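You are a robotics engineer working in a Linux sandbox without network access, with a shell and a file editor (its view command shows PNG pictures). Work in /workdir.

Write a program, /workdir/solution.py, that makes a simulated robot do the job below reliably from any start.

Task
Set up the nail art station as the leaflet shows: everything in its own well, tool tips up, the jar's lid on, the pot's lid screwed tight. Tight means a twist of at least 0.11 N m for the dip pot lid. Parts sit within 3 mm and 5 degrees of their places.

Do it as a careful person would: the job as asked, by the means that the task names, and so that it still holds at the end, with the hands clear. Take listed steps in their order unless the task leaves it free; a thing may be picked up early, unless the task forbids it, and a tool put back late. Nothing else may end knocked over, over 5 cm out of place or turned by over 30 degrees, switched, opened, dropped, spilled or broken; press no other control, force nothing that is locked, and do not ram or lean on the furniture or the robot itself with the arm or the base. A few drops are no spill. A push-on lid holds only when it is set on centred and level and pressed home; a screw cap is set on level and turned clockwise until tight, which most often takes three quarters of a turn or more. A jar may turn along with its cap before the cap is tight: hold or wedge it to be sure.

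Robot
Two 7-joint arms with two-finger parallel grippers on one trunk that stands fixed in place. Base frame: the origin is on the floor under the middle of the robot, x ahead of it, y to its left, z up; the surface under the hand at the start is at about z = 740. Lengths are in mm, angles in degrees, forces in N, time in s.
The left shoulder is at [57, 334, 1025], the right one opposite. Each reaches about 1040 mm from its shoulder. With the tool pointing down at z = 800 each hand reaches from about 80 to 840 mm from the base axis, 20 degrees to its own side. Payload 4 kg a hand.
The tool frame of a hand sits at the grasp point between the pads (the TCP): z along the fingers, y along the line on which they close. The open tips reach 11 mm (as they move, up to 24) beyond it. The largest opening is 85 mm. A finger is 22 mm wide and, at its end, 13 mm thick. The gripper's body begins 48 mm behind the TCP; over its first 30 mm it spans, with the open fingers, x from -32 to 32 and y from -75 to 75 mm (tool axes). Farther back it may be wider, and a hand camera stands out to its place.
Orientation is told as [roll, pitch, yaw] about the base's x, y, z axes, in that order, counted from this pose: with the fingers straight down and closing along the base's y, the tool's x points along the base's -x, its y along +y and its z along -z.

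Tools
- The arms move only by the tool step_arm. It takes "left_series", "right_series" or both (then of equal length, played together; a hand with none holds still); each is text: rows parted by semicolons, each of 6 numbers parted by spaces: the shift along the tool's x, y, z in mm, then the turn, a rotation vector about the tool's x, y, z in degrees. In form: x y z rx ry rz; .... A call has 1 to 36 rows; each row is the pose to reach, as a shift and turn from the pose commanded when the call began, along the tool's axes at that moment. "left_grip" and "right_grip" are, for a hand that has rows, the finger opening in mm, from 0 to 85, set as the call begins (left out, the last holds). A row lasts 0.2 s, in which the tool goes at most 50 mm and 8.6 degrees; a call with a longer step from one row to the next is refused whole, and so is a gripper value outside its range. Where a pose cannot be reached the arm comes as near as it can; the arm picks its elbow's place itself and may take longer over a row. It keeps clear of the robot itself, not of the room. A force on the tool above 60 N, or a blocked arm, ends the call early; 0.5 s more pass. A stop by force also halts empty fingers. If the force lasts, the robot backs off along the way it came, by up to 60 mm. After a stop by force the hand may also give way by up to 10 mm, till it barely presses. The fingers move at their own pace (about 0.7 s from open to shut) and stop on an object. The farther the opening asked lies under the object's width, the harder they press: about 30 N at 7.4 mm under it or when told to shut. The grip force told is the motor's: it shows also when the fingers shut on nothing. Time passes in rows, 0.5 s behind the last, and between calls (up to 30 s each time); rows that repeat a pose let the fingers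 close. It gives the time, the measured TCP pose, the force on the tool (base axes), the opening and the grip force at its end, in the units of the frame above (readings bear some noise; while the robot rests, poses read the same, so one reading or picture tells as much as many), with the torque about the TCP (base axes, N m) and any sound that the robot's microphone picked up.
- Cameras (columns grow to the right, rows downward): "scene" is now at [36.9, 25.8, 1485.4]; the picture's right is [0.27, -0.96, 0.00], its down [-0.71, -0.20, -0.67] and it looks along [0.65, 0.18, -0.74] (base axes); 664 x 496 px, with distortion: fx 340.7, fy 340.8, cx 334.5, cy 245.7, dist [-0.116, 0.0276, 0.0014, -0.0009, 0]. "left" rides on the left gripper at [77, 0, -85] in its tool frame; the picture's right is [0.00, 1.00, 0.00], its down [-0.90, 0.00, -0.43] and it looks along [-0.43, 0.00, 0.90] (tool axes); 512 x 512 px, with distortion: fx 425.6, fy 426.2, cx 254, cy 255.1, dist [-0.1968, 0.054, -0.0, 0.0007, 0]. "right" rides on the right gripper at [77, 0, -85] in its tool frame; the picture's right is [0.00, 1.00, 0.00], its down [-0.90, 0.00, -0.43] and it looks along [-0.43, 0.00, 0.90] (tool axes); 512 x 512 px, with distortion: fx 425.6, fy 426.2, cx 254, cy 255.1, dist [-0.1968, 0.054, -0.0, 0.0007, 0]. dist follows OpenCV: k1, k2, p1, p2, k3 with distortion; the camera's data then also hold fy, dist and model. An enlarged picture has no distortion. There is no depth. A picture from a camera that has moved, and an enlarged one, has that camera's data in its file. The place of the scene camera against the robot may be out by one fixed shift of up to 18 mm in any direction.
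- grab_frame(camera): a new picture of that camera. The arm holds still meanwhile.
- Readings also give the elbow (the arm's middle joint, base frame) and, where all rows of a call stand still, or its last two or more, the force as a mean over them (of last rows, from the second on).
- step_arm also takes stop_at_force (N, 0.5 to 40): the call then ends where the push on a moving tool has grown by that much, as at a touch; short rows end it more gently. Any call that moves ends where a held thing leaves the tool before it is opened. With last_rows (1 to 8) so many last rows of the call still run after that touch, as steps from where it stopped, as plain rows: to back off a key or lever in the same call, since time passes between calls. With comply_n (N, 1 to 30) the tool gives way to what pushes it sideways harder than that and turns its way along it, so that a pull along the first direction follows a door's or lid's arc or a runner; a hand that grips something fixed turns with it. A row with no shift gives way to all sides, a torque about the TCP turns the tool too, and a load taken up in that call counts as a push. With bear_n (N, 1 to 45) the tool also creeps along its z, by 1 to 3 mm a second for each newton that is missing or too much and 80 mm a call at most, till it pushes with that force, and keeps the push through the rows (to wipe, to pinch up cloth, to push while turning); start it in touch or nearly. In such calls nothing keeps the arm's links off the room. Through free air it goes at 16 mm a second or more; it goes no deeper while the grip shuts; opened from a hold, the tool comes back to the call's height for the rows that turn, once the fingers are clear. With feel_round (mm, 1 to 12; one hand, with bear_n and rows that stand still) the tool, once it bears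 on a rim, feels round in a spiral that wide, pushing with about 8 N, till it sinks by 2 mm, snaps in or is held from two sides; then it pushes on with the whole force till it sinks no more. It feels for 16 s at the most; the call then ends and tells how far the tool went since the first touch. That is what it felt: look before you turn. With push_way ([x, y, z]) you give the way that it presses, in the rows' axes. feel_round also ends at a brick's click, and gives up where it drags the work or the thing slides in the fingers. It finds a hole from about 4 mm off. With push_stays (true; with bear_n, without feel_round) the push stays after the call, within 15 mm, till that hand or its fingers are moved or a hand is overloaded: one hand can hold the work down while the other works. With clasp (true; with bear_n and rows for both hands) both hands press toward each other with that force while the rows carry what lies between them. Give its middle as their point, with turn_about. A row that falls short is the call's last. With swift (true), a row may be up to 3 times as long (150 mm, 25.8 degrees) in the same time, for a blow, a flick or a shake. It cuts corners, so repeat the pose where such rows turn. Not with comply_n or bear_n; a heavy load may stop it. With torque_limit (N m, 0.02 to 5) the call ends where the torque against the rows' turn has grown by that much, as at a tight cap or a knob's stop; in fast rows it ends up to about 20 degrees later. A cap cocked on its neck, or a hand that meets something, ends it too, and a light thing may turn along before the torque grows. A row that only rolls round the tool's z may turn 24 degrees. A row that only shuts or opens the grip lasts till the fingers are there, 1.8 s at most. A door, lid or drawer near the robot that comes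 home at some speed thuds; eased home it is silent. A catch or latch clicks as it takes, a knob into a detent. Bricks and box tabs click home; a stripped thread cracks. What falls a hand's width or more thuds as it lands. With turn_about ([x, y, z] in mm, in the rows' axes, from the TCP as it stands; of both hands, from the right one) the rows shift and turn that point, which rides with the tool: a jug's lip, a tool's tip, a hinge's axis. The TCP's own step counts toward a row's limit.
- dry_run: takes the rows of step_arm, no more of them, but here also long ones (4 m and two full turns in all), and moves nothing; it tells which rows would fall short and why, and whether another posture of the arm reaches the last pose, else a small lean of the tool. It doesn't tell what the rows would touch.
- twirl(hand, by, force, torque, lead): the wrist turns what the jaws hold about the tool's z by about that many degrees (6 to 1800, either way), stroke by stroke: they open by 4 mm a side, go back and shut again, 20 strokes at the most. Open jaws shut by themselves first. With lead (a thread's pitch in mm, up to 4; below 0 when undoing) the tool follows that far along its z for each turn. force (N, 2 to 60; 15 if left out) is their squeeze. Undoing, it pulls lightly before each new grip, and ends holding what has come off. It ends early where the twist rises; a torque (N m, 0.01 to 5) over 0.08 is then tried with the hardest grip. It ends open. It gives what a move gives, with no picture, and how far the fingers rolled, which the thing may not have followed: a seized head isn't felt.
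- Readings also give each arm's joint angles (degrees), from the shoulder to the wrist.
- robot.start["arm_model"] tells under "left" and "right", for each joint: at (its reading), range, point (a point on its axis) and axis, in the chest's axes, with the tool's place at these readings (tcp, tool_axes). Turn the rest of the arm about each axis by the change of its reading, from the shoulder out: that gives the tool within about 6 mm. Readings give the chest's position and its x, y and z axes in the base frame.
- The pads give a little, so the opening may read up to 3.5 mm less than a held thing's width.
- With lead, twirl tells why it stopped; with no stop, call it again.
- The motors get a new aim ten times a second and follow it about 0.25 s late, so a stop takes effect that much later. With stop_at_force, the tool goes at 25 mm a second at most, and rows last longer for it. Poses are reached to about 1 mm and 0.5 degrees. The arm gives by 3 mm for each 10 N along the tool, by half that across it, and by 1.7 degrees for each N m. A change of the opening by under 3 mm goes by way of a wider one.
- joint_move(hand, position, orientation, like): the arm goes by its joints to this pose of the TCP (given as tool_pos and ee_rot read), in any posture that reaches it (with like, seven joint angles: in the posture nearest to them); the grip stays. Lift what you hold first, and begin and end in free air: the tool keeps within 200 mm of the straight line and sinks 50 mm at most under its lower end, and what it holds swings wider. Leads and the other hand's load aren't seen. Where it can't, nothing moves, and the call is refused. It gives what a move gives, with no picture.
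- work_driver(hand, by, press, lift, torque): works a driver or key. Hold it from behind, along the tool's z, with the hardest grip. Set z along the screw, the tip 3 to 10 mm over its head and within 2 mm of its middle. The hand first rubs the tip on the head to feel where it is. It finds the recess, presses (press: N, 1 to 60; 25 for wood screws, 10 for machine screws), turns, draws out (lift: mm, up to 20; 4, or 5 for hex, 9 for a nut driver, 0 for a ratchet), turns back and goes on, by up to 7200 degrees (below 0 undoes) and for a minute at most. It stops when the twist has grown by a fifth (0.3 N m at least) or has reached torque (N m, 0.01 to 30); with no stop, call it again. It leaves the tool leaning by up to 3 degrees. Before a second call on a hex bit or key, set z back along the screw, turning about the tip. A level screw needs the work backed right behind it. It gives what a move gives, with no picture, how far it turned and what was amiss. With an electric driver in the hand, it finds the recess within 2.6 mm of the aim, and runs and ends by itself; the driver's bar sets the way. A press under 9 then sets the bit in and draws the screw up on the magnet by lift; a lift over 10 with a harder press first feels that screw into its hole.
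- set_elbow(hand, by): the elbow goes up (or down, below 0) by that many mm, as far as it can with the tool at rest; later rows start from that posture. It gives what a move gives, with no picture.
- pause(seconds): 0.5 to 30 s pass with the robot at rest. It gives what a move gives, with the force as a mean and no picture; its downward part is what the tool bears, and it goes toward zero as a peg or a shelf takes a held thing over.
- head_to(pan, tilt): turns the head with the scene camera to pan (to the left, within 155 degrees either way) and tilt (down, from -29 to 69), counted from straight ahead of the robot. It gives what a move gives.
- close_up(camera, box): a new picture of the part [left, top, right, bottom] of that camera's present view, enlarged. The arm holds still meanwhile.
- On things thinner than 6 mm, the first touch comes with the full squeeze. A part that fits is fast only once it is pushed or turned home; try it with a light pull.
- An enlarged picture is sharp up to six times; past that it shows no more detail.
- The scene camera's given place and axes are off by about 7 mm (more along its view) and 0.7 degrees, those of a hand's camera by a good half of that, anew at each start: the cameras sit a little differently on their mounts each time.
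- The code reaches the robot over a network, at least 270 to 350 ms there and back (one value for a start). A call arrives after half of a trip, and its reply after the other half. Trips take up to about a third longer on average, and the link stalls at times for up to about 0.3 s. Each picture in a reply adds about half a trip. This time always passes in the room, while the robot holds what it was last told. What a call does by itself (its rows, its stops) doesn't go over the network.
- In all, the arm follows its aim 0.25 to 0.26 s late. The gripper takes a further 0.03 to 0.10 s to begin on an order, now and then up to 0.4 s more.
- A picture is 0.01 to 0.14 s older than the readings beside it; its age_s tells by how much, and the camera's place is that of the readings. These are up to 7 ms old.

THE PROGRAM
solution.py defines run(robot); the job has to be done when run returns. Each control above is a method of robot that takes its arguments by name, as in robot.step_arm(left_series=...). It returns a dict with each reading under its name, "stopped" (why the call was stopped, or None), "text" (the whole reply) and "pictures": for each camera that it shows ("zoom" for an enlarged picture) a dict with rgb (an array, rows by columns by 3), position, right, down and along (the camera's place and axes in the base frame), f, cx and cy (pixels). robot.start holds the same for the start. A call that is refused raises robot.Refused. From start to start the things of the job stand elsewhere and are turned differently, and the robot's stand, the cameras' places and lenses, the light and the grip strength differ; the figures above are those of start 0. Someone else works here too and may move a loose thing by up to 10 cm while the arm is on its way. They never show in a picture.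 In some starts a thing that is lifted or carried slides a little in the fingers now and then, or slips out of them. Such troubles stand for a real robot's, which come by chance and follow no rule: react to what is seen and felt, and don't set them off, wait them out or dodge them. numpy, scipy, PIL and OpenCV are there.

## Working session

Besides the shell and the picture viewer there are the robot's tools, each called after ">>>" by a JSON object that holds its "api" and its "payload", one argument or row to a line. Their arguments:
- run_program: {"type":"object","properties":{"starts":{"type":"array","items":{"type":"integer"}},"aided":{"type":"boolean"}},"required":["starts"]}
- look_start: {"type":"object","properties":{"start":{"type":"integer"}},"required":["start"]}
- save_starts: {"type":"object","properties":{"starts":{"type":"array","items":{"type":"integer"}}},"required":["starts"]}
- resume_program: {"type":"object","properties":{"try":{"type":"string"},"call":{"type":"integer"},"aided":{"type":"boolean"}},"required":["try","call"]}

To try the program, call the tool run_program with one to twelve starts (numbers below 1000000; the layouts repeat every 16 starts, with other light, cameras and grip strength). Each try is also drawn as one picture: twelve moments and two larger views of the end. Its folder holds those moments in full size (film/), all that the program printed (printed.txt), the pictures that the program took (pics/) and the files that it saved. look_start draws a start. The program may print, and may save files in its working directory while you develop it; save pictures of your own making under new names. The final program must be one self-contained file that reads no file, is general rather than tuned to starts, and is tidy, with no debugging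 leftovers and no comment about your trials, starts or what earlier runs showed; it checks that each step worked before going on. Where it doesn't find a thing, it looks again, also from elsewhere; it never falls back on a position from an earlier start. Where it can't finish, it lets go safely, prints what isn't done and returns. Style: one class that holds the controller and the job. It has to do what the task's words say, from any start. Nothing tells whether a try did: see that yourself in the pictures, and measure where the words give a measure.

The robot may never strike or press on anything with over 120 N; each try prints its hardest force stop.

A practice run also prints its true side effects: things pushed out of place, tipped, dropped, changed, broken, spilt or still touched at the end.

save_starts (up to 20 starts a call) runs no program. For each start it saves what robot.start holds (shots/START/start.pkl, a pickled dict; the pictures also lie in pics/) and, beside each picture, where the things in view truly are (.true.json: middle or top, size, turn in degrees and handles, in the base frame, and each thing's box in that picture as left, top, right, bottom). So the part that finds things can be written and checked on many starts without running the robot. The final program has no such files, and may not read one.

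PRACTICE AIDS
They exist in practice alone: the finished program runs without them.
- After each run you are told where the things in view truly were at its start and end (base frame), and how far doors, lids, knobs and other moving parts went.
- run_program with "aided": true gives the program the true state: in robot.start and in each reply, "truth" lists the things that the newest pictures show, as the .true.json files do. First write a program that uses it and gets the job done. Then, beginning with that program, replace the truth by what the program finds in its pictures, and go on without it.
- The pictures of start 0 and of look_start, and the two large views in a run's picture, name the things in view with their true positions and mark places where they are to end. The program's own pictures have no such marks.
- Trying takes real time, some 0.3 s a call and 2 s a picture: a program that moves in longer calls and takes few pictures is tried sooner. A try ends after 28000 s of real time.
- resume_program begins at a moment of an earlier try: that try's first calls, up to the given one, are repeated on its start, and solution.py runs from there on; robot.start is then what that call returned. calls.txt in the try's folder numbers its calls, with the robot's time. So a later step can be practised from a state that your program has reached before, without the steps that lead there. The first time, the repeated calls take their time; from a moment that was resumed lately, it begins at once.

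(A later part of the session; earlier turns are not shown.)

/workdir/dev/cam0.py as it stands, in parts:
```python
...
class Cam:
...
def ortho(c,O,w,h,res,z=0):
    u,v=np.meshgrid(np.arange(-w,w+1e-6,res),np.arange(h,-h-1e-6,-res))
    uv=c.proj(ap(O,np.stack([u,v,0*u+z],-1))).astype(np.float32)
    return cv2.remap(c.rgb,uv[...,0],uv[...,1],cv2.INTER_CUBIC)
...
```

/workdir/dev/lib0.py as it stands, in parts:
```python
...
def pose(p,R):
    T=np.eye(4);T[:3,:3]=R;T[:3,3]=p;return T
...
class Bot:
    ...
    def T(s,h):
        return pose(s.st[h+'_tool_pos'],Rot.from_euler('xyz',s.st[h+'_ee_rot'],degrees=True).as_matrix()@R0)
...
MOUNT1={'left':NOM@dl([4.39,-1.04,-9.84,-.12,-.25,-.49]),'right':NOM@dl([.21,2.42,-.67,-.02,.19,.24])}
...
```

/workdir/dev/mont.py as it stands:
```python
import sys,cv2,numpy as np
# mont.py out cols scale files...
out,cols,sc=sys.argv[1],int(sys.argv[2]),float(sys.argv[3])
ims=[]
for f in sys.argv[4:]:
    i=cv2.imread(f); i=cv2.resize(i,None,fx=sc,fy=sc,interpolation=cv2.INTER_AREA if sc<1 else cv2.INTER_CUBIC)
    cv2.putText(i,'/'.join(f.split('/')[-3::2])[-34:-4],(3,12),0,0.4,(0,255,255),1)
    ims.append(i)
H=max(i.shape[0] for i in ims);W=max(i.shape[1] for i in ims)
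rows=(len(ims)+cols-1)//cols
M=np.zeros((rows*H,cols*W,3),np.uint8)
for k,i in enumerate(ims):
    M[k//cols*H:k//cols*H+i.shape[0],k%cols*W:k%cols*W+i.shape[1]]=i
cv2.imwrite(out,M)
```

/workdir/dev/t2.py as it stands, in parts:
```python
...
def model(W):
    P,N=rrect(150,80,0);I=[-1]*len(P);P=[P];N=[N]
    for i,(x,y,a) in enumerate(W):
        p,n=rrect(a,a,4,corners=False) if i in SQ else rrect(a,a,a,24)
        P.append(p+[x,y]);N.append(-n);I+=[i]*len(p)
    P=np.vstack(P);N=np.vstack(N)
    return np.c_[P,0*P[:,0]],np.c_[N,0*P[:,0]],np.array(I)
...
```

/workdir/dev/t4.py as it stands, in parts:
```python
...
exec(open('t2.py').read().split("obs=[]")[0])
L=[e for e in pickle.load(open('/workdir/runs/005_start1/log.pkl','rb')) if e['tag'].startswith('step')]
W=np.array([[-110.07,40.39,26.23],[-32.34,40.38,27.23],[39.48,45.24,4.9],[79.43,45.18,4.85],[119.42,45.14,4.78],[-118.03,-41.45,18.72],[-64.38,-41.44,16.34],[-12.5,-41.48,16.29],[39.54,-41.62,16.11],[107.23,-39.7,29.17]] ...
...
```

```bash
cd /workdir; R=$(ls -d runs/*|tail -1); grep -v -e chest -e elbow -e 'head pan' -e 'joint' $R/printed.txt | sed -E 's/\[[-0-9., ]{30,}\] \[.*$//' | cut -c1-150; python3 dev/mont.py dev/a.png 4 0.7 $(ls $R/pics/*png | grep -v 000_)
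```

```text
right t 3.1 err [1.5 1.3 0.8] [ 0.1  -0.17  0.2 ] None F [0.3, -0.4, 0.1] w 85.2 0.0 
left t 6.4 err [ 0.2  0.3 -0.7] [-0.1  0.2 -0. ] None F [-0.1, 0.0, -0.6] w 0.0 28.5 
left t 9.3 err [-0.7 -0.5 24. ] [-0.  -0.2 -0.2] stopped in row 10 (left hand): the force on the tool changed by as much as was asked; the commanded p
touch 0 764.0 [-0.1, 0.7, 0.0]
left t 10.8 err [-0.4  0.   0.2] [0.  0.  0.2] None F [0.0, -0.9, -0.3] w 19.8 0.1 
left t 13.7 err [ 0.  -0.3 24.3] [0.  0.  0.2] stopped in row 10 (left hand): the force on the tool changed by as much as was asked; the commanded pos
touch 20 764.3 [1.0, -0.8, 0.0]
left t 15.3 err [ 0.9 -0.1 -0.3] [ 0.   0.  -0.3] None F [0.0, 0.5, 0.5] w 50.1 0.0 
left t 18.4 err [ 0.5  1.9 21. ] [0.  0.  0.2] stopped in row 11 (left hand): the force on the tool changed by as much as was asked; the commanded pos
touch 50 761.0 [1.1, 0.0, 0.2]
left t 19.9 err [-0.6 -2.5 -1.6] [ 0.   0.1 -0.3] None F [-0.7, 0.8, 0.7] w 84.7 0.0 
left t 24.4 err [-0.2  1.3 10.9] [0.  0.  0.3] stopped in row 18 (left hand): the force on the tool changed by as much as was asked; the commanded pos
touch 85 750.9 [-0.1, 0.3, -0.3]
left t 28.4 err [1.2 0.5 0.5] [-0.11  0.09  0.  ] None F [0.2, 0.8, 0.5] w 80.0 0.0 
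left t 29.9 err [ 0.2 -0.5 -0.2] [ 0.18  0.22 -0.2 ] None F [-0.7, 0.2, 0.3] w 80.0 0.1 
left t 30.9 err [ 0.8  0.6 -0.7] [ 0.1   0.01 -0.2 ] None F [0.9, 0.4, -0.7] w 80.0 0.1 
left t 32.9 err [ 0.2 -0.1  0.7] [-0.27 -0.42  0.1 ] None F [-0.5, 0.6, -0.1] w 52.2 34.4 
left t 34.3 err [ 0.4 -0.2 -1.2] [ 0.3   0.03 -0.2 ] None F [0.3, 0.0, -1.8] w 52.2 34.5 
TRUE ([346.0, 449.0, 857.0], -177.0, 1)
left t 38.1 err [-0.2  1.3  2.7] [-0.19 -0.12  0.4 ] None F [0.7, -0.1, -1.8] w 52.2 34.5 
left t 39.4 err [ 0.9 -0.5 -0.8] [-0.02  0.2   0.  ] None F [0.1, 0.0, -0.2] w 52.2 34.5 
left t 40.4 err [-0.6 -0.6 -0.7] [0.07 0.31 0.  ] None F [-0.3, 0.5, -1.1] w 52.2 34.6 
TRUE ([495.0, 88.0, 809.0], 93.0, 0)
left t 44.2 err [ 0.1 -0.6 16.1] [-0.31  0.07 -0.1 ] stopped in row 12 (left hand): the force on the tool changed by as much as was asked; the command
wipes jar base at 754.8000000000001 
left t 45.6 err [-1.1 -0.3  0. ] [ 0.15 -0.59  0.  ] None F [-0.6, 0.1, 0.0] w 70.0 0.1 
left t 47.1 err [-0.7 -1.8  1.6] [-0.01  0.1  -0.  ] None F [0.1, -0.4, 0.0] w 70.0 0.1 
TRUE ([496.0, 88.0, 783.0], 93.0, 0)
left t 49.9 err [ 1.4  1.6 -0.9] [-0.13  0.29 -0.2 ] None F [-0.1, -0.7, 0.6] w 80.3 0.0 
left t 51.3 err [ 1.5 -2.2 -1.3] [ 0.29  0.13 -0.1 ] None F [0.2, 0.2, -0.8] w 80.3 0.0 
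left t 52.4 err [-0.2  0.8  0.8] [-0.09 -0.35  0.3 ] None F [-0.5, -0.2, 0.7] w 80.3 0.0 
left t 54.3 err [-0.2 -0.2 -0.4] [0.07 0.07 0.  ] None F [0.5, -0.4, -0.5] w 50.0 34.5 
left t 55.9 err [-0.4  2.3 -0.6] [-0.01 -0.14  0.2 ] None F [0.0, 1.4, -0.7] w 50.0 34.7 
TRUE ([626.0, 233.0, 861.0], 42.0, 0)
left t 58.8 err [-1.   0.5  2.6] [-0.13  0.29 -0.35] None F [-0.8, -0.8, -1.3] w 50.0 34.3 
left t 60.0 err [ 1.6 -1.3  0.5] [ 0.12 -0.19  0.15] None F [0.0, -0.7, -1.0] w 50.0 34.8 
left t 61.1 err [0.4 0.2 0.3] [ 0.12 -0.19  0.15] None F [-0.5, 0.0, -0.7] w 50.0 34.7 
TRUE ([490.0, 165.0, 812.0], 96.0, 0)
left t 64.9 err [-0.8  0.8 14.4] [0.07 0.31 0.15] stopped in row 12 (left hand): the force on the tool changed by as much as was asked; the commanded 
dip pot base at 751.6 
left t 66.3 err [ 1.1  1.1 -0.2] [0. 0. 0.] None F [0.1, -0.2, -0.6] w 70.1 0.0 
left t 67.9 err [-1.2  1.1 -0.2] [-0.09 -0.11 -0.  ] None F [-0.5, 0.2, 0.2] w 70.1 0.0 
TRUE ([488.0, 165.0, 784.0], 95.0, 0)
left t 71.5 err [3.1 1.5 0.8] [ 0.   0.1 -0.1] None F [0.3, -0.7, -0.7] w 40.2 0.0 
left t 73.9 err [-1.2 -1.5  0. ] [ 0.   0.2 -0.2] None F [-0.8, 0.2, -0.5] w 40.2 0.1 
left t 75.1 err [0.1 0.  0.1] [ 0.1 -0.4 -0.1] None F [0.9, 0.9, -0.4] w 40.2 0.1 
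left t 76.5 err [ 0.4 -0.5  0.8] [0. 0. 0.] None F [0.7, -0.8, 2.4] w 15.7 35.2 
left t 78.7 err [-3.   0.6 -2.7] [-0.   0.3  0.3] None F [0.2, -0.1, -0.4] w 15.7 34.9 
TRUE ([556.0, 384.0, 841.0], 82.0, 0)
left t 82.5 err [ 1.3 -1.2 -2.6] [-0.17 -0.42 -0.2 ] None F [0.1, -0.1, 0.1] w 15.7 34.2 
left t 84.3 err [-0.6 -0.2  1.6] [-0.31  0.07 -0.2 ] None F [0.9, 1.0, 0.3] w 15.7 34.9 
left t 85.3 err [ 0.3 -0.3  1.5] [0.18 0.22 0.3 ] None F [-0.2, -0.3, 0.0] w 15.7 35.1 
TRUE ([496.0, 88.0, 834.0], 86.0, 0)
left t 88.3 err [ 0.8 -0.3 29.9] [0.19 0.12 0.3 ] stopped in row 8 (left hand): the force on the tool changed by as much as was asked; the commanded p
wipes jar lid base at 805.8 
t: 90.3
left_tool_pos: [497.2, 86.8, 841.6]
left_ee_rot: [0.0, -0.2, 95.3]
left_contact_force: [-6.0, 4.1, 25.0]
left_mean force: [-5.3, 3.48, 20.63]
left_moment: [0.12, 0.21, -0.04]
left_width: 15.7
left_grasp_force: 34.7
right_tool_pos: [450.7, -398.8, 1050.7]
right_ee_rot: [0.2, 0.0, -59.7]
right_contact_force: [-0.3, -0.2, -0.5]
right_mean force: [0.22, -0.06, 0.09]
right_moment: [0.01, 0.0, -0.01]
right_width: 85.2
right_grasp_force: 0.1
left t 92.2 err [-0.1 -0.2  0.1] [-0.01  0.1   0.  ] None F [0.5, -0.4, 0.4] w 40.3 0.0 
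left t 94.3 err [ -1.5  -0.1 -13.1] [0. 0. 0.] None F [-0.6, -0.4, 0.8] w 40.3 0.1 
TRUE ([497.0, 87.0, 820.0], 86.0, 0)
left t 97.6 err [ 1.6  1.2 -0.1] [-0.09  0.05 -0.3 ] None F [0.1, 0.8, -1.0] w 40.3 0.1 
right t 100.6 err [ 1.6 -1.2  1.4] [-0.1 -0.1  0. ] None F [0.4, -0.5, -0.1] w 75.1 0.0 
right t 102.2 err [-3.5  1.7 -2.5] [-0.1 -0.  -0. ] None F [0.2, -0.1, 0.4] w 75.1 0.0 
right t 104.0 err [ 0.8 -1.4 -0.4] [ 0.4  0.  -0. ] None F [0.4, -0.7, -0.8] w 75.1 0.0 
right t 106.0 err [0.2 0.1 0. ] [0. 0. 0.] None F [1.1, 0.9, 0.2] w 47.2 34.3 
right t 107.6 err [4.4 0.  2. ] [-0.2 -0.  -0. ] None F [0.5, -0.1, 0.0] w 47.2 34.7 
TRUE ([382.0, -251.0, 886.0], 118.0, 1)
right t 112.0 err [-2.4  0.6  0.5] [-0.07  0.27 -0.2 ] None F [-0.2, -0.5, -0.4] w 47.2 35.0 
right t 113.2 err [0.3 2.2 2.6] [0.05 0.09 0.3 ] None F [-0.4, -0.3, 0.6] w 47.2 35.0 
right t 115.0 err [-0.4 -1.  -1.6] [ 0.16 -0.32 -0.2 ] None F [-0.1, 0.3, 0.3] w 47.2 34.9 
TRUE ([487.0, 165.0, 833.0], 178.0, 1)
right t 118.0 err [-0.9 -1.7 24. ] [ 0.16 -0.32 -0.2 ] stopped in row 8 (right hand): the force on the tool changed by as much as was asked; the comma
lid base 815.4
t: 122.2
left_tool_pos: [451.4, 400.8, 1049.9]
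left_ee_rot: [0.0, 0.1, 59.8]
left_contact_force: [0.0, -0.3, 0.6]
left_moment: [-0.04, 0.0, -0.01]
left_width: 40.3
left_grasp_force: 0.0
right_tool_pos: [487.8, 164.2, 833.7]
right_ee_rot: [0.0, 0.3, -158.0]
right_contact_force: [-0.1, 0.4, 4.4]
right_moment: [0.01, 0.06, -0.02]
right_width: 47.2
right_grasp_force: 35.0
t: 126.4
left_tool_pos: [451.4, 400.8, 1049.8]
left_ee_rot: [0.0, 0.1, 59.8]
left_contact_force: [0.5, -1.0, -0.2]
left_moment: [0.01, 0.0, 0.01]
left_width: 40.3
left_grasp_force: 0.0
right_tool_pos: [488.5, 164.9, 832.9]
right_ee_rot: [-0.3, -0.5, 73.8]
right_contact_force: [1.9, 2.3, 3.8]
right_moment: [0.02, 0.02, 0.04]
right_width: 47.2
right_grasp_force: 34.7
TRUE ([488.0, 164.0, 817.0], -78.0, 0)
t: 167.3
left_tool_pos: [451.4, 400.8, 1049.8]
left_ee_rot: [0.0, 0.1, 59.8]
left_contact_force: [1.0, -0.6, -0.7]
left_mean force: [0.1, 0.06, 0.18]
left_moment: [0.06, 0.01, -0.01]
left_width: 40.3
left_grasp_force: 0.1
right_tool_pos: [489.2, 164.2, 831.4]
right_ee_rot: [-0.2, -0.6, -174.0]
right_contact_force: [-0.5, -0.1, -0.4]
right_mean force: [-0.21, -0.06, -0.09]
right_moment: [0.04, 0.01, -0.02]
right_width: 70.3
right_grasp_force: 0.1
fingers rolled: 291.0
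strokes: 4
stopped: the twist at the wrist rose to the torque asked for
right t 168.3 err [ 0.   0.  -0.1] [0. 0. 0.] None F [-0.4, 0.3, -0.8] w 70.3 0.1 
right t 169.8 err [ 0.1 -0.7 -1. ] [0. 0. 0.] None F [0.2, 0.7, -1.2] w 70.3 0.0 
TRUE ([489.0, 164.0, 784.0], 90.0, 0)
TRUE ([489.0, 164.0, 814.0], -20.0, 0)
```

View /workdir/dev/a.png

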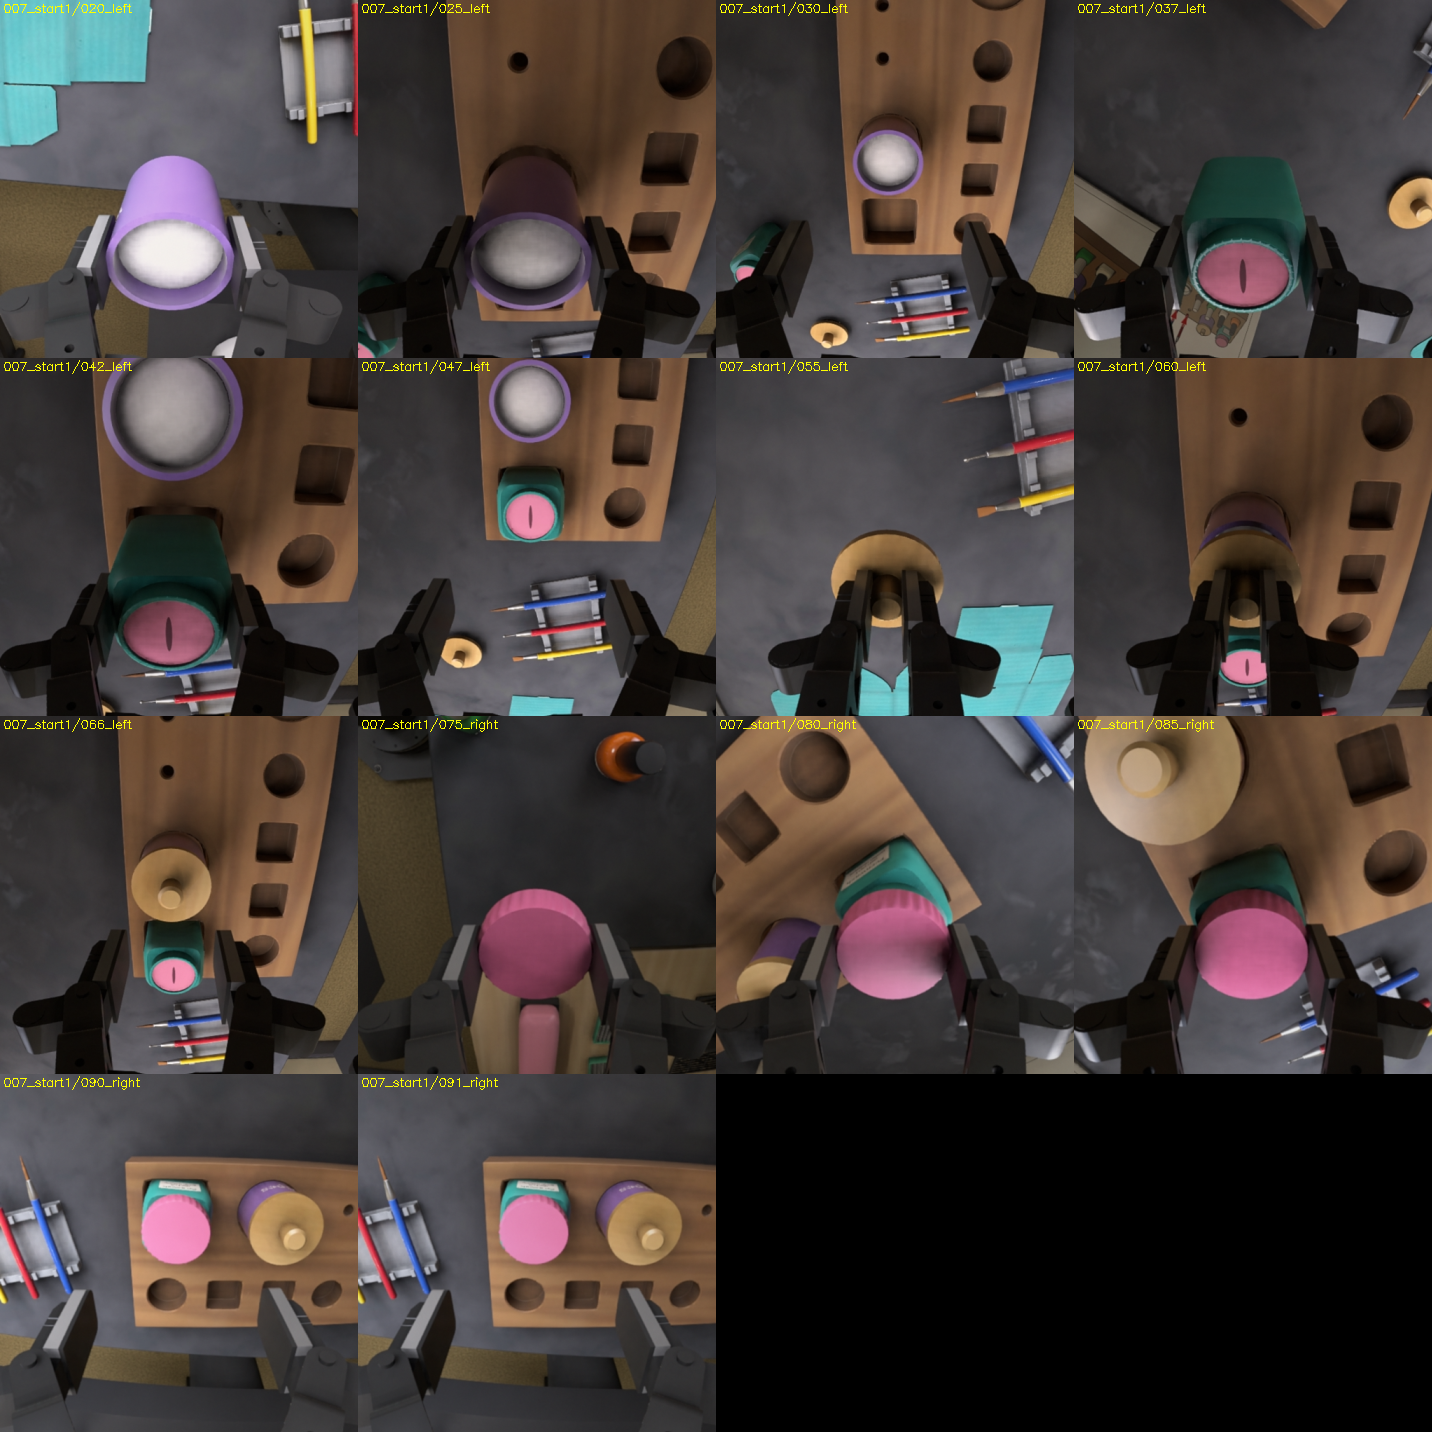

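```bash
cd /workdir
grep -i -c -e sound -e click runs/007_start1/printed.txt; grep -m2 'stopped in' runs/007_start1/printed.txt | cut -c1-400
```

```text
0
left t 9.3 err [-0.7 -0.5 24. ] [-0.  -0.2 -0.2] stopped in row 10 (left hand): the force on the tool changed by as much as was asked; the commanded pose now lies on the row's line, as far along as the tool got F [-0.1, 0.7, 0.0] w 0.0 28.6 [16.6, 33.0, -3.1, 132.9, 7.4, 14.1, 63.7] [180.0, -320.0]
left t 13.7 err [ 0.  -0.3 24.3] [0.  0.  0.2] stopped in row 10 (left hand): the force on the tool changed by as much as was asked; the commanded pose now lies on the row's line, as far along as the tool got F [1.0, -0.8, 0.0] w 19.8 0.4 [16.2, 33.1, -3.5, 132.6, 7.5, 14.6, 63.4] [180.0, -320.0]
```

```bash
cd /workdir/dev; cat > t5.py <<'E'
from cam0 import *
from lib0 import MOUNT1
L=[e for e in pickle.load(open('/workdir/runs/005_start1/log.pkl','rb')) if not e['tag'].startswith('step')]
out=[]
for j in (0,1,4,6,2,5,9,11,12):
    e=L[j];t={a['name']:a for a in e['truth']}[e['tag']]
    c=Cam(e['pic']);c.T=e['T']@MOUNT1[e['cam']]
    p=np.array([*t['centre'][:2],740.]);d=p-c.T[:3,3];d[2]=0;d/=np.linalg.norm(d)
    O=pose(p+[0,0,35],np.stack([np.cross(d,[0,0,1]),[0,0,1],-d],1))
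    im=ortho(c,O,32,55,1/6.).copy()
    for z in range(0,90,10): cv2.line(im,(0,6*(90-z)),(384,6*(90-z)),(255,255,0) if z==0 else (110,110,0),1);cv2.putText(im,str(z),(0,6*(90-z)-2),0,.4,(255,255,0))
    for x in range(-30,31,10): cv2.line(im,(6*(32+x),0),(6*(32+x),660),(110,110,0),1)
    out.append(im)
cv2.imwrite('a.png',np.vstack([np.hstack(out[:4]),np.hstack([out[4],out[6],out[7],out[8]])])[...,::-1])
E
python3 t5.py
```

```text
(no output)
```

View /workdir/dev/a.png

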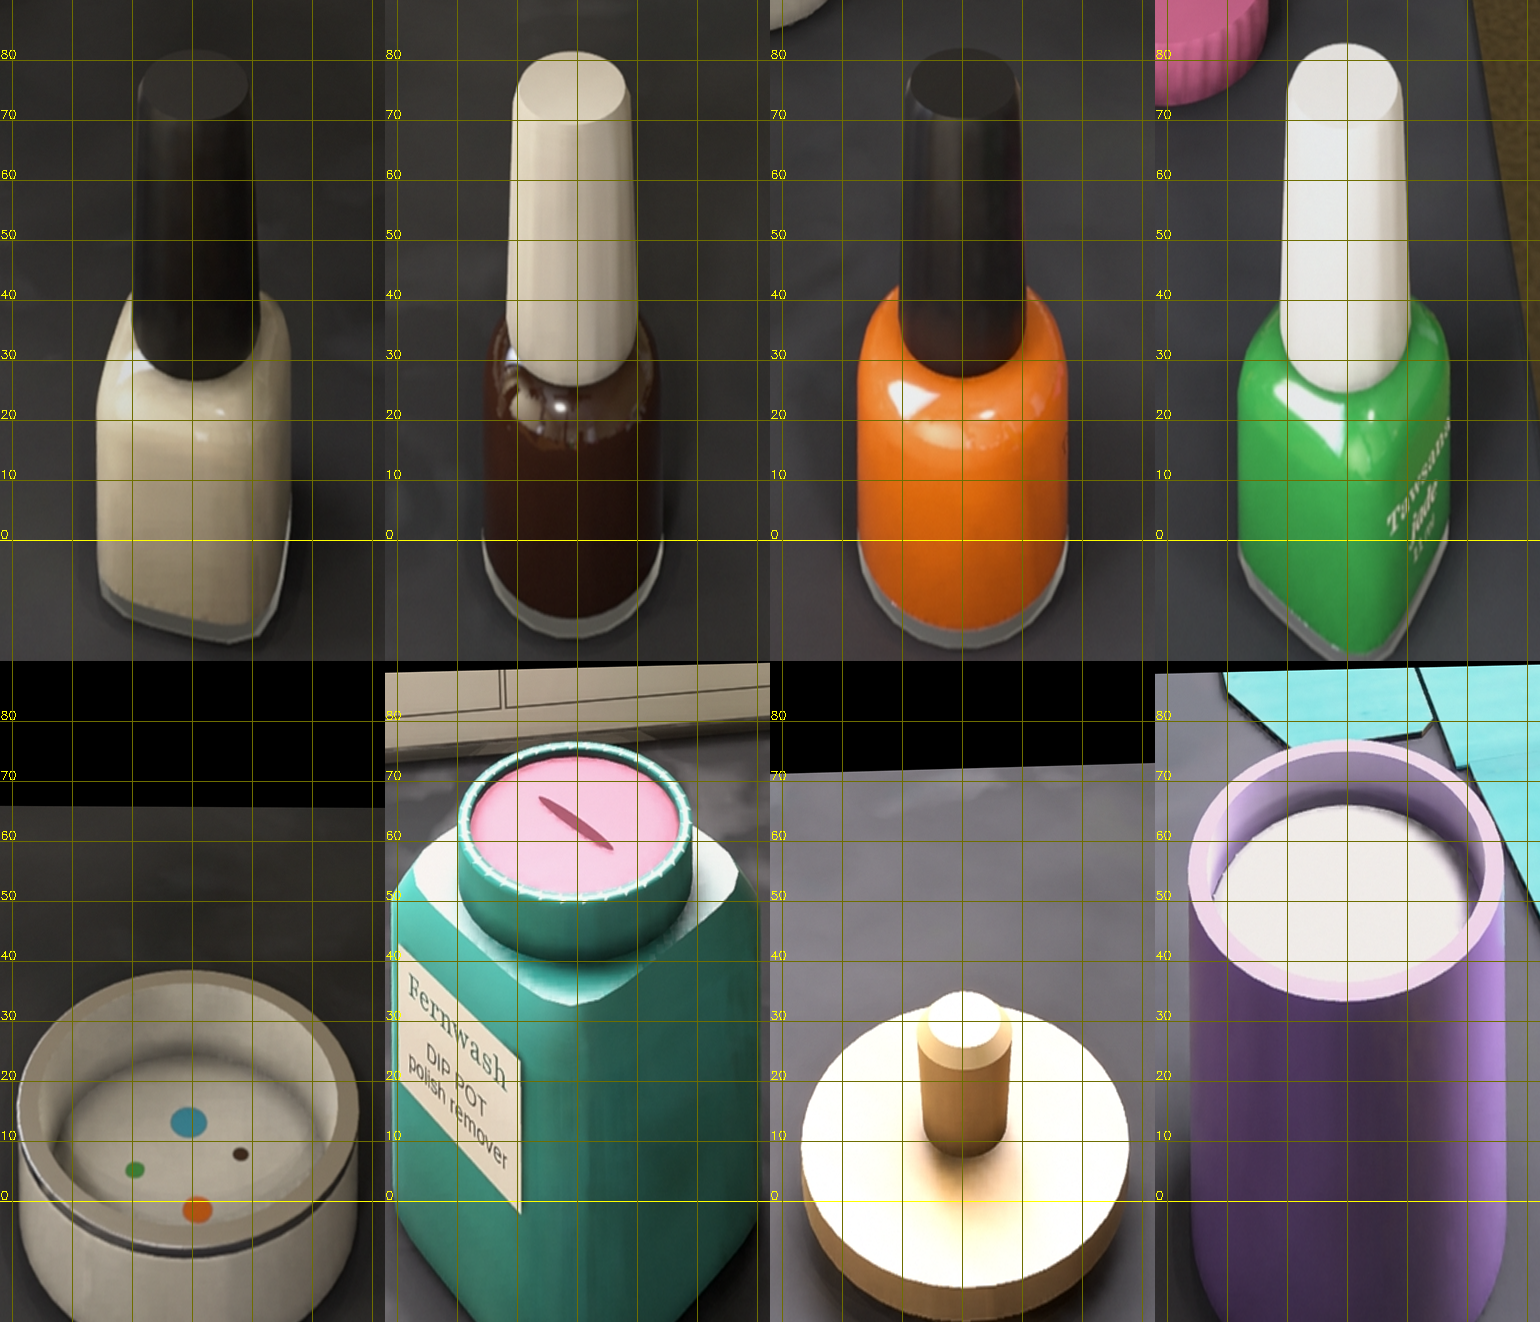

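```bash
cd /workdir/dev; cat > p1_model.py <<'E'
"""Sets up the nail art station as its leaflet shows.

Lengths are in mm and angles in degrees.  A pose is a 4 x 4 matrix; a part's own frame has its
origin in the middle of its underside and z along its axis.
"""
from itertools import product
from types import SimpleNamespace

import cv2
import numpy as np
from scipy.spatial import ConvexHull
from scipy.spatial.transform import Rotation

# ---------------------------------------------------------------------------------- geometry

UP = np.array([0.0, 0.0, 1.0])
inv = np.linalg.inv
norm = np.linalg.norm


def shift(x=0.0, y=0.0, z=0.0):
    pose = np.eye(4)
    pose[:3, 3] = x, y, z
    return pose


def turn(x=0.0, y=0.0, z=0.0):
    """The turn by a rotation vector."""
    pose = np.eye(4)
    pose[:3, :3] = Rotation.from_rotvec([x, y, z], degrees=True).as_matrix()
    return pose


def step(vector):
    """The pose for a shift and a rotation vector."""
    return shift(*vector[:3]) @ turn(*vector[3:])


def vector_of(pose):
    return np.r_[pose[:3, 3], Rotation.from_matrix(pose[:3, :3]).as_rotvec(degrees=True)]


def apply(pose, points):
    return np.asarray(points, float) @ pose[:3, :3].T + pose[:3, 3]


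def wrap(angle, period=360.0):
    return (angle + period / 2) % period - period / 2


def bearing(way):
    return np.degrees(np.arctan2(way[1], way[0]))


def angle_between(a, b):
    return np.degrees(np.arctan2(norm(np.cross(a, b)), np.dot(a, b)))


def ramp(value, zero, one):
    return np.clip((value - zero) / (one - zero), 0.0, 1.0)


def grid(reach, pitch):
    """Level offsets within a circle."""
    line = np.arange(-(reach // pitch), reach // pitch + 1) * pitch
    spots = np.stack(np.meshgrid(line, line, [0.0]), -1).reshape(-1, 3)
    return spots[norm(spots, axis=1) <= reach + 1e-6]


# ------------------------------------------------------------------------------------ shapes


def ring(z, size, power=2.0, centre=(0.0, 0.0)):
    """A level circle; with a higher power, a square with rounded corners."""
    angle = np.linspace(0, 2 * np.pi, 40, endpoint=False)
    cos, sin = np.cos(angle), np.sin(angle)
    radius = size / (abs(cos) ** power + abs(sin) ** power) ** (1 / power)
    return np.c_[centre[0] + radius * cos, centre[1] + radius * sin, 0 * angle + z]


def rectangle(z, half_x, half_y, centre=(0.0, 0.0)):
    signs = np.array([[1, 1], [-1, 1], [-1, -1], [1, -1]])
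    return np.c_[signs * [half_x, half_y] + centre, [z] * 4]


def solid(colour, *loops):
    """The convex body round these loops of points."""
    corners = np.vstack(loops).astype(float)
    planes = np.unique(ConvexHull(corners).equations.round(4), axis=0)
    middle = (corners.min(0) + corners.max(0)) / 2
    return SimpleNamespace(colour=colour, corners=corners, planes=planes, middle=middle,
                           reach=norm(corners - middle, axis=1).max())


def lathe(colour, *profile):
    return solid(colour, *(ring(*section) for section in profile))


def part(solids, rims=(), **facts):
    """A part: its convex bodies, the one of its telling colour first, and its sharp edges."""
    corners = np.vstack([body.corners for body in solids])
    return SimpleNamespace(solids=solids, rims=rims, corners=corners, height=corners[:, 2].max(),
                           radius=norm(corners[:, :2], axis=1).max(), **facts)
E
cat > p3_vision.py <<'E'
# ------------------------------------------------------------------------------------ vision

# Hue with its spread, saturation range, and brightness range counted in the desk's brightness.
COLOURS = {
    "wood": (25, 12, 0.33, 0.80, 0.7, 99), "beech": (36, 18, 0.00, 0.68, 1.3, 99),
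    "teal": (166, 20, 0.28, 1.00, 0.0, 99), "purple": (282, 42, 0.17, 0.75, 0.0, 99),
    "pink": (333, 16, 0.22, 0.80, 0.8, 99), "orange": (25, 12, 0.72, 1.00, 0.6, 99),
    "green": (128, 24, 0.38, 1.00, 0.0, 99), "brown": (14, 26, 0.30, 1.00, 0.0, 1.5),
    "cream": (40, 25, 0.00, 0.42, 1.3, 99), "white": (40, 180, 0.00, 0.28, 1.4, 99),
    "black": (40, 180, 0.00, 0.60, 0.0, 1.0), "red": (352, 14, 0.50, 1.00, 0.6, 99),
    "blue": (221, 16, 0.42, 1.00, 0.5, 99), "yellow": (52, 11, 0.36, 1.00, 1.0, 99),
    "cyan": (192, 18, 0.30, 1.00, 0.0, 99),
}


def make_view(picture, pose):
    """A picture with its lens and its camera's pose, balanced so that the desk is grey."""
    rgb = cv2.GaussianBlur(picture["rgb"].astype(np.float32), (0, 0), 0.7)
    top, low = rgb.max(2), rgb.min(2)
    grey = (top - low < 0.27 * top) & (top > 28) & (top < 170)
    desk = np.median(rgb[grey], axis=0) if grey.sum() > 500 else np.full(3, 70.0)
    gain = 1 + (desk.mean() / desk - 1) * ramp(top, 255, 215)[..., None]
    return SimpleNamespace(
        rgb=rgb, hsv=cv2.cvtColor((rgb * gain).astype(np.float32), cv2.COLOR_RGB2HSV), pose=pose,
        level=desk.mean(), focal=np.array([picture["f"], picture.get("fy", picture["f"])]),
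        centre=np.array([picture["cx"], picture["cy"]]), size=np.array(rgb.shape[1::-1]),
        lens=np.array(picture.get("dist", np.zeros(5))), likeness={}, blockers=[])


def camera_pose(picture):
    pose = shift(*picture["position"])
    axes = np.stack([picture["right"], picture["down"], picture["along"]], 1)
    pose[:3, :3] = Rotation.from_matrix(axes).as_matrix()
    return pose


def project(view, points, pose=None):
    pose = view.pose if pose is None else pose
    local = (points - pose[:3, 3]) @ pose[:3, :3]
    depth = np.maximum(local[..., 2], 1.0)
    x, y = np.clip(local[..., 0] / depth, -2, 2), np.clip(local[..., 1] / depth, -2, 2)
    k1, k2, p1, p2, k3 = view.lens
    r = x * x + y * y
    gain = 1 + r * (k1 + r * (k2 + r * k3))
    bent = np.stack([x * gain + 2 * p1 * x * y + p2 * (r + 2 * x * x),
                     y * gain + 2 * p2 * x * y + p1 * (r + 2 * y * y)], -1)
    return bent * view.focal + view.centre


def pixels_per_mm(view, point):
    return view.focal[0] / max((point - view.pose[:3, 3]) @ view.pose[:3, 2], 50.0)


def in_picture(view, pixels, margin=2.0):
    return ((pixels >= margin) & (pixels <= view.size - 1 - margin)).all(-1)


def sample(image, pixels):
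    """The image at these pixels, and nought outside it."""
    flat = pixels.reshape(-1, 2).astype(np.float32)
    padded = np.vstack([flat, np.zeros((1024 - len(flat) % 1024, 2), np.float32)])
    values = cv2.remap(image, padded.reshape(-1, 1024, 2), None, cv2.INTER_LINEAR)
    return values.reshape(len(padded), -1)[:len(flat)].reshape(pixels.shape[:-1] + image.shape[2:])


def likeness(view, colour):
    """How much each pixel looks like the colour, from 0 to 1."""
    if colour not in view.likeness:
        hue, spread, pale, deep, dark, bright = COLOURS[colour]
        h, s, v = cv2.split(view.hsv)
        tint = ramp(abs(wrap(h - hue)), spread + 10, spread)
        if pale == 0:
            tint = np.maximum(tint, ramp(s, 0.2, 0.1))
        shade = ramp(v / view.level, dark - 0.25, dark) * ramp(v / view.level, bright + 0.5, bright)
        depth = ramp(s, pale - 0.12, pale) * ramp(s, deep + 0.12, deep)
        view.likeness[colour] = (tint * shade * depth).astype(np.float32)
    return view.likeness[colour]


def hidden(eye, points, blockers):
    """Which points lie behind or in one of the blockers: (solid, pose, added thickness)."""
    covered = np.zeros(len(points), bool)
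    for body, pose, margin in blockers:
        back = inv(pose)
        start = apply(back, eye)
        rays = apply(back, points) - start
        nearest = np.clip(rays @ (body.middle - start) / (rays * rays).sum(1), 0, 1)
        near = norm(start + nearest[:, None] * rays - body.middle, axis=1) < body.reach + margin + 1
        if near.any():
            gap = body.planes[:, :3] @ start + body.planes[:, 3] - margin
            slope = rays[near] @ body.planes[:, :3].T
            crossing = -gap / np.where(abs(slope) < 1e-9, 1e-9, slope)
            enter = np.where(slope < 0, crossing, 0).max(1)
            leave = np.where(slope >= 0, crossing, 1).min(1)
            covered[near] |= np.maximum(enter, 0) < np.minimum(leave, 1)
    return covered


def outline(view, model, pose, blockers=()):
    """Points on the edges that a part shows at this pose, with their normals in the picture."""
    eye = view.pose[:3, 3]
    loops = []
    for index, body in enumerate(model.solids):
        local = apply(inv(view.pose) @ pose, body.corners)
        flat = (local[:, :2] / np.maximum(local[:, 2:], 1.0)).astype(np.float32)
        order = cv2.convexHull(flat, clockwise=False, returnPoints=False).ravel()
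        loops.append((index, body.corners[order]))
    loops += [(-1, rim) for rim in model.rims]
    pitch = max(model.radius, model.height / 2) ** 0.5 / 2.6
    points, tangents, owners = [], [], []
    for index, loop in loops:
        sides = np.roll(loop, -1, 0) - loop
        ends = np.cumsum(norm(sides, axis=1))
        count = max(int(ends[-1] / pitch), 12)
        marks = (np.arange(count) + 0.5) * ends[-1] / count
        which = np.searchsorted(ends, marks)
        way = sides[which] / norm(sides[which], axis=1)[:, None]
        points.append(loop[which] + sides[which] - way * (ends[which] - marks)[:, None])
        tangents.append(way)
        owners.append(np.full(count, index))
    points, tangents, owners = np.vstack(points), np.vstack(tangents), np.concatenate(owners)
    world = apply(pose, points)
    pixels = project(view, world)
    along = project(view, apply(pose, points + 0.1 * tangents)) - pixels
    normals = np.c_[along[:, 1], -along[:, 0]] / (norm(along, axis=1)[:, None] + 1e-9)
    facing = ~hidden(eye, world, [(body, pose, -0.25) for body in model.solids])
    shown = facing & ~hidden(eye, world, [*view.blockers, *blockers])
    return SimpleNamespace(points=points[shown], normals=normals[shown], owners=owners[shown],
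                           whole=max(facing.sum(), 1))


def contrast(one, other):
    return norm(one - other, axis=-1) / ((one + other).mean(-1) + 40)


def scores(view, model, edges, world, inset):
    """For sets of edge points: how well the colours fit, and how much contrast the edges have."""
    pixels = project(view, world)
    inner, outer = pixels - inset * edges.normals, pixels + inset * edges.normals
    seen = in_picture(view, pixels, inset)
    change = ramp(contrast(sample(view.rgb, inner), sample(view.rgb, outer)), 0.02, 0.22) * seen
    coloured, weight = 0.0, 1e-6
    for index, body in enumerate(model.solids):
        own = edges.owners == index
        if body.colour and own.any():
            like = likeness(view, body.colour)
            fit = sample(like, inner[:, own]) * change[:, own]
            if body.colour != "black":
                fit *= 1 - 0.5 * sample(like, outer[:, own])
            share = (2.0 if index == 0 else 0.3 if body.colour == "black" else 1.0)
            coloured = coloured + share * fit.mean(1)
            weight += share
    return coloured / weight + np.zeros(len(world)), change.sum(1) / max(len(edges.points), 1)


def measure(view, edges, pose, reach):
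    """The nearest clear edge in the picture across each edge point, within so many pixels."""
    pixels = project(view, apply(pose, edges.points))
    pitch = 0.5 if reach < 8 else 1.0
    offsets = np.arange(-reach - 3 * pitch, reach + 3.1 * pitch, pitch)
    line = pixels[:, None] + edges.normals[:, None] * offsets[:, None]
    profile = sample(view.rgb, line)
    slope = norm(profile[:, 4:] - profile[:, :-4], axis=-1)
    strength = contrast(profile[:, 4:], profile[:, :-4])[:, 1:-1]
    peak = (slope[:, 1:-1] >= slope[:, :-2]) & (slope[:, 1:-1] > slope[:, 2:])
    merit = peak * np.minimum(strength, 0.5) * np.exp(-0.5 * (offsets[3:-3] / reach) ** 2)
    best, row = merit.argmax(1), np.arange(len(pixels))
    left, middle, right = (slope[row, best + k] for k in range(3))
    offset = offsets[3:-3][best] + pitch * 0.5 * (left - right) / (left - 2 * middle + right - 1e-6)
    weight = peak[row, best] * ramp(strength[row, best], 0.025, 0.14) * in_picture(view, line).all(1)
    offset = np.where(weight > 0, offset, 0.0)
    return SimpleNamespace(view=view, points=edges.points, normals=edges.normals, weight=weight,
                           pixels=pixels + edges.normals * offset[:, None], offset=offset)


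def misfit(marks, pose, camera=None):
    """By how many pixels the edges of a part at this pose miss the measured ones."""
    pixels = project(marks.view, apply(pose, marks.points), camera)
    return ((pixels - marks.pixels) * marks.normals).sum(1)


def solve(residuals, weight, start, spread, scale, rounds=3):
    """Robust least squares, each unknown drawn to nought according to its spread."""
    unknowns = np.array(start, float)
    pull = 1 / np.asarray(spread, float) ** 2
    for _ in range(rounds):
        error = residuals(unknowns)
        slopes = np.stack([residuals(unknowns + nudge) - error
                           for nudge in 0.01 * np.eye(len(unknowns))], 1) / 0.01
        weighted = slopes.T * (weight / (1 + (error / scale) ** 2) / (2 * scale) ** 2)
        unknowns -= np.linalg.solve(weighted @ slopes + np.diag(pull),
                                    weighted @ error + pull * unknowns)
    return unknowns


def refine(view, model, posed, spread, reaches, blockers=()):
    """Fits a part's edges to the picture.  posed(unknowns) gives the part's pose."""
    unknowns = np.zeros(len(spread))
    for reach in reaches:
        edges = outline(view, model, posed(unknowns), blockers)
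        if len(edges.points) < 12:
            return SimpleNamespace(pose=posed(unknowns), score=0.0, shown=0.0, marks=None)
        marks = measure(view, edges, posed(unknowns), reach)
        unknowns = solve(lambda u: misfit(marks, posed(u)), marks.weight, unknowns, spread,
                         max(reach / 5, 0.45), rounds=2)
    pose = posed(unknowns)
    world = apply(pose, edges.points)
    seen = in_picture(view, project(view, world)).sum()
    scale = pixels_per_mm(view, world.mean(0))
    close = ramp(abs(misfit(marks, pose)), max(1.6, 0.8 * scale), max(0.8, 0.4 * scale))
    colour, _ = scores(view, model, edges, world[None], max(1.8, 1.3 * scale))
    support = (marks.weight * close).sum() / max(seen, 1)
    colour = colour[0] * len(world) / max(seen, 1)
    shown = seen / edges.whole
    return SimpleNamespace(pose=pose, marks=marks, shown=shown, support=support, colour=colour,
                           score=np.sqrt(support * colour) * ramp(shown, 0.1, 0.4))


def about_middle(model, pose, vector):
    """The pose shifted, and turned about the part's middle, along the axes of its frame of reference."""
    middle = apply(pose, [0, 0, model.height / 2])
    return shift(*middle) @ step(vector) @ shift(*-middle) @ pose


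def refine_level(view, model, pose, blockers=(), reach=5.0):
    """Fits a part that rests on something level."""
    scale = pixels_per_mm(view, pose[:3, 3])
    reaches = np.maximum(np.array([1.0, 0.6, 0.4, 0.3]) * reach * scale, [3.5, 2.5, 2, 2])
    return refine(view, model, lambda u: about_middle(model, pose, [*u[:3], 0, 0, u[3]]),
                  [2 * reach, 2 * reach, 0.3, 10], reaches, blockers)


def search(view, model, attitudes, spots, blockers=(), keep=5):
    """Fits of a part, best first, from these attitudes (poses over the origin) at these spots."""
    present = cv2.blur(likeness(view, model.solids[0].colour), (5, 5))
    eye, guesses = view.pose[:3, 3], []
    for attitude in attitudes:
        probes = apply(attitude, 0.6 * model.solids[0].middle + 0.4 * np.vstack(
            [model.solids[0].corners[::len(model.solids[0].corners) // 7]]))
        middle = apply(attitude, model.solids[0].middle)
        probes = np.vstack([probes, middle + 2.2 * (probes - middle)])
        likely = spots[sample(present, project(view, spots[:, None] + probes)).mean(1) > 0.2]
        tiles = np.round(likely[:, :2] / (0.16 * (eye[2] - middle[2])))
        for tile in np.unique(tiles, axis=0):
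            group = likely[(tiles == tile).all(1)]
            edges = outline(view, model, shift(*group.mean(0)) @ attitude, blockers)
            if len(edges.points) < 0.25 * edges.whole:
                continue
            thin = slice(None, None, max(len(edges.points) // 70, 1))
            edges = SimpleNamespace(points=edges.points[thin], normals=edges.normals[thin],
                                    owners=edges.owners[thin])
            inset = max(2.5 * pixels_per_mm(view, group.mean(0) + middle), 2.0)
            colour, edge = scores(view, model, edges, group[:, None] + apply(attitude, edges.points), inset)
            total = colour * (0.5 + edge)
            guesses += [(total[k], shift(*group[k]) @ attitude) for k in np.argsort(-total)[:2]]
    chosen = []
    for _, pose in sorted(guesses, key=lambda guess: -guess[0]):
        gaps = (vector_of(inv(other) @ pose) for other in chosen)
        if all(norm(gap[:3]) > 12 or norm(gap[3:]) > 20 for gap in gaps):
            chosen.append(pose)
        if len(chosen) == keep:
            break
    fits = [refine_level(view, model, pose, blockers) for pose in chosen]
    return sorted(fits, key=lambda fit: -fit.score)
E
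cat > fitshape.py <<'E'
import pickle,sys
exec(open('p1_model.py').read()); exec(open('p3_vision.py').read())
from lib0 import MOUNT1
from scipy.optimize import minimize
np.set_printoptions(precision=2,suppress=True,linewidth=160)
L=[e for e in pickle.load(open('/workdir/runs/005_start1/log.pkl','rb')) if not e['tag'].startswith('step')]
def bottle(c,size,sq):
    def f(v):
        p=v[0] if sq else 2
        return part([lathe(c,(v[1],size,p),(v[2],size,p),(v[3],size-v[4],p),(v[5],v[6],2)),lathe('white',(v[5],v[7]),(v[8],v[9]),(76,v[10]))],[ring(76,v[10])])
    return f,[4.5,4,28,33,1.5,36,11.5,11,73,9.7,9]
S={'jade polish bottle':bottle('green',15,1),'ivory polish bottle':bottle('cream',15,1),'amber polish bottle':bottle('orange',17.5,0),'cocoa polish bottle':bottle('brown',15,0),
'dip pot':(lambda v:part([lathe('teal',(0,v[1],v[0]),(v[2],25,v[0]),(v[3],25,v[0]),(v[4],v[5],v[0])),lathe('teal',(v[4],v[6]),(64,v[6]))],[ring(64,v[6]),ring(v[7],v[8])]),[5,24,2,50,54,22.5,19.3,63.5,17.5]),
'wipes jar':(lambda v:part([lathe('purple',(0,v[0]),(v[1],26),(58,26))],[ring(58,26),ring(58,v[2])]),[25,1,23]),
'wipes jar lid':(lambda v:part([lathe('beech',(v[0],27),(v[1],27)),lathe('beech',(v[1],v[2]),(v[3],v[4]),(30,v[5]))],[ring(v[1],27),ring(30,v[5])]),[7,13,7,28,8,6]),
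'dip pot lid':(lambda v:part([lathe('pink',(0,v[0]),(v[1],v[0]),(14,v[2]))],[ring(14,v[2])]),[23.4,13,22.3]),
'mixing saucer':(lambda v:part([lathe('cream',(0,v[0]),(v[1],28),(18,28))],[ring(18,28),ring(18,v[2])]),[27.5,1,24.5]),
}
tiles=[]
for n,(f,v0) in S.items():
    E=[e for e in L if e['tag']==n];v=np.array(v0,float)
    t={a['name']:a for a in E[0]['truth']}[n]
    V=[make_view(e['pic'],e['T']@MOUNT1[e['cam']]) for e in E]
    P=[shift(*t['centre'][:2],740)@turn(z=t['yaw'])]*len(V)
    def cost(v,P):
        m=f(v);c=0
        for w,p in zip(V,P):
            ed=outline(w,m,p);mk=measure(w,ed,p,6);c+=np.average(np.log1p(mk.offset**2/1.5),weights=mk.weight+1e-9)
        return c+0.01*((v-v0)**2).sum()
    for it in range(3):
        P=[refine(w,f(v),lambda u:about_middle(f(v),p,[*u[:3],0,0,u[3]]),[5,5,1,5],[8,5,4]).pose for w,p in zip(V,P)]
        for k in range(len(v)):
            c=[cost(v+d*np.eye(len(v))[k],P) for d in (-.8,-.4,-.15,0,.15,.4,.8)]
            v[k]+=(-.8,-.4,-.15,0,.15,.4,.8)[np.argmin(c)]
    print(n,v,round(cost(v,P),2),[vector_of(p)[[0,1,2,5]] for p in P],t['centre'],t['yaw'])
    for w,p,e in zip(V,P,E):
        im=e['pic']['rgb'].copy();ed=outline(w,f(v),p)
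        for q in project(w,apply(p,ed.points)):cv2.circle(im,tuple(np.round(q).astype(int)),1,(255,255,0),-1)
        tiles.append(cv2.resize(im[26:486,56:456],None,fx=.7,fy=.7,interpolation=cv2.INTER_AREA))
tiles+= [tiles[0]*0]*(15-len(tiles))
cv2.imwrite('a.png',np.vstack([np.hstack(tiles[k:k+5]) for k in (0,5,10)])[...,::-1])
E
time python3 fitshape.py
```

```text
jade polish bottle [ 4.1   4.55 26.25 32.85  1.5  36.55 11.9  10.85 73.1   9.7   9.15] 0.71 [array([ 334.39, -141.31,  739.6 , -125.05]), array([ 334.23, -140.78,  740.07, -124.39])] [334.0, -141.0, 778.0] -125.0
ivory polish bottle [ 4.05  3.7  27.35 33.15  1.35 36.25 11.35 10.7  72.85  9.55  8.85] 0.72 [array([623.22, -73.74, 739.85, 147.25]), array([622.82, -73.81, 740.79, 146.91])] [623.0, -73.0, 778.0] 147.0
amber polish bottle [ 4.5   4.3  28.4  32.85  1.5  36.4  11.5  10.7  72.45  9.55  8.85] 0.23 [array([ 448.29, -176.5 ,  740.03,  -57.54])] [448.0, -176.0, 778.0] -53.0
cocoa polish bottle [ 4.5   3.85 27.55 32.35  0.7  36.4  11.35 11.   73.4   9.85  9.  ] 0.29 [array([ 631.74, -164.16,  739.19,   70.68])] [631.0, -165.0, 778.0] 76.0
dip pot [ 5.   24.    1.7  49.7  54.4  22.35 19.3  63.5  17.5 ] 0.38 [array([626.13, 231.35, 740.51,  42.19]), array([626.27, 230.74, 742.31,  42.45])] [626.0, 231.0, 772.0] 42.0
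wipes jar [25.65  1.3  23.  ] 0.63 [array([ 346.68,  447.96,  740.99, -179.54]), array([ 346.93,  449.17,  741.01, -176.07])] [347.0, 449.0, 769.0] -177.0
wipes jar lid [ 7.55 12.7   6.7  28.95  8.    4.65] 0.33 [array([558.58, 382.28, 740.4 ,  80.11])] [559.0, 383.0, 755.0] 81.0
dip pot lid [23.4  12.6  22.45] 0.31 [array([ 378.62, -249.91,  742.82,  117.82])] [378.0, -253.0, 747.0] 118.0
mixing saucer [27.9   1.15 24.65] 0.52 [array([ 580.18, -279.9 ,  742.35,   22.51]), array([ 582.88, -281.3 ,  742.92,   24.79])] [582.0, -281.0, 749.0] 25.0
real	0m36.604s
user	0m32.596s
sys	0m0.749s
```

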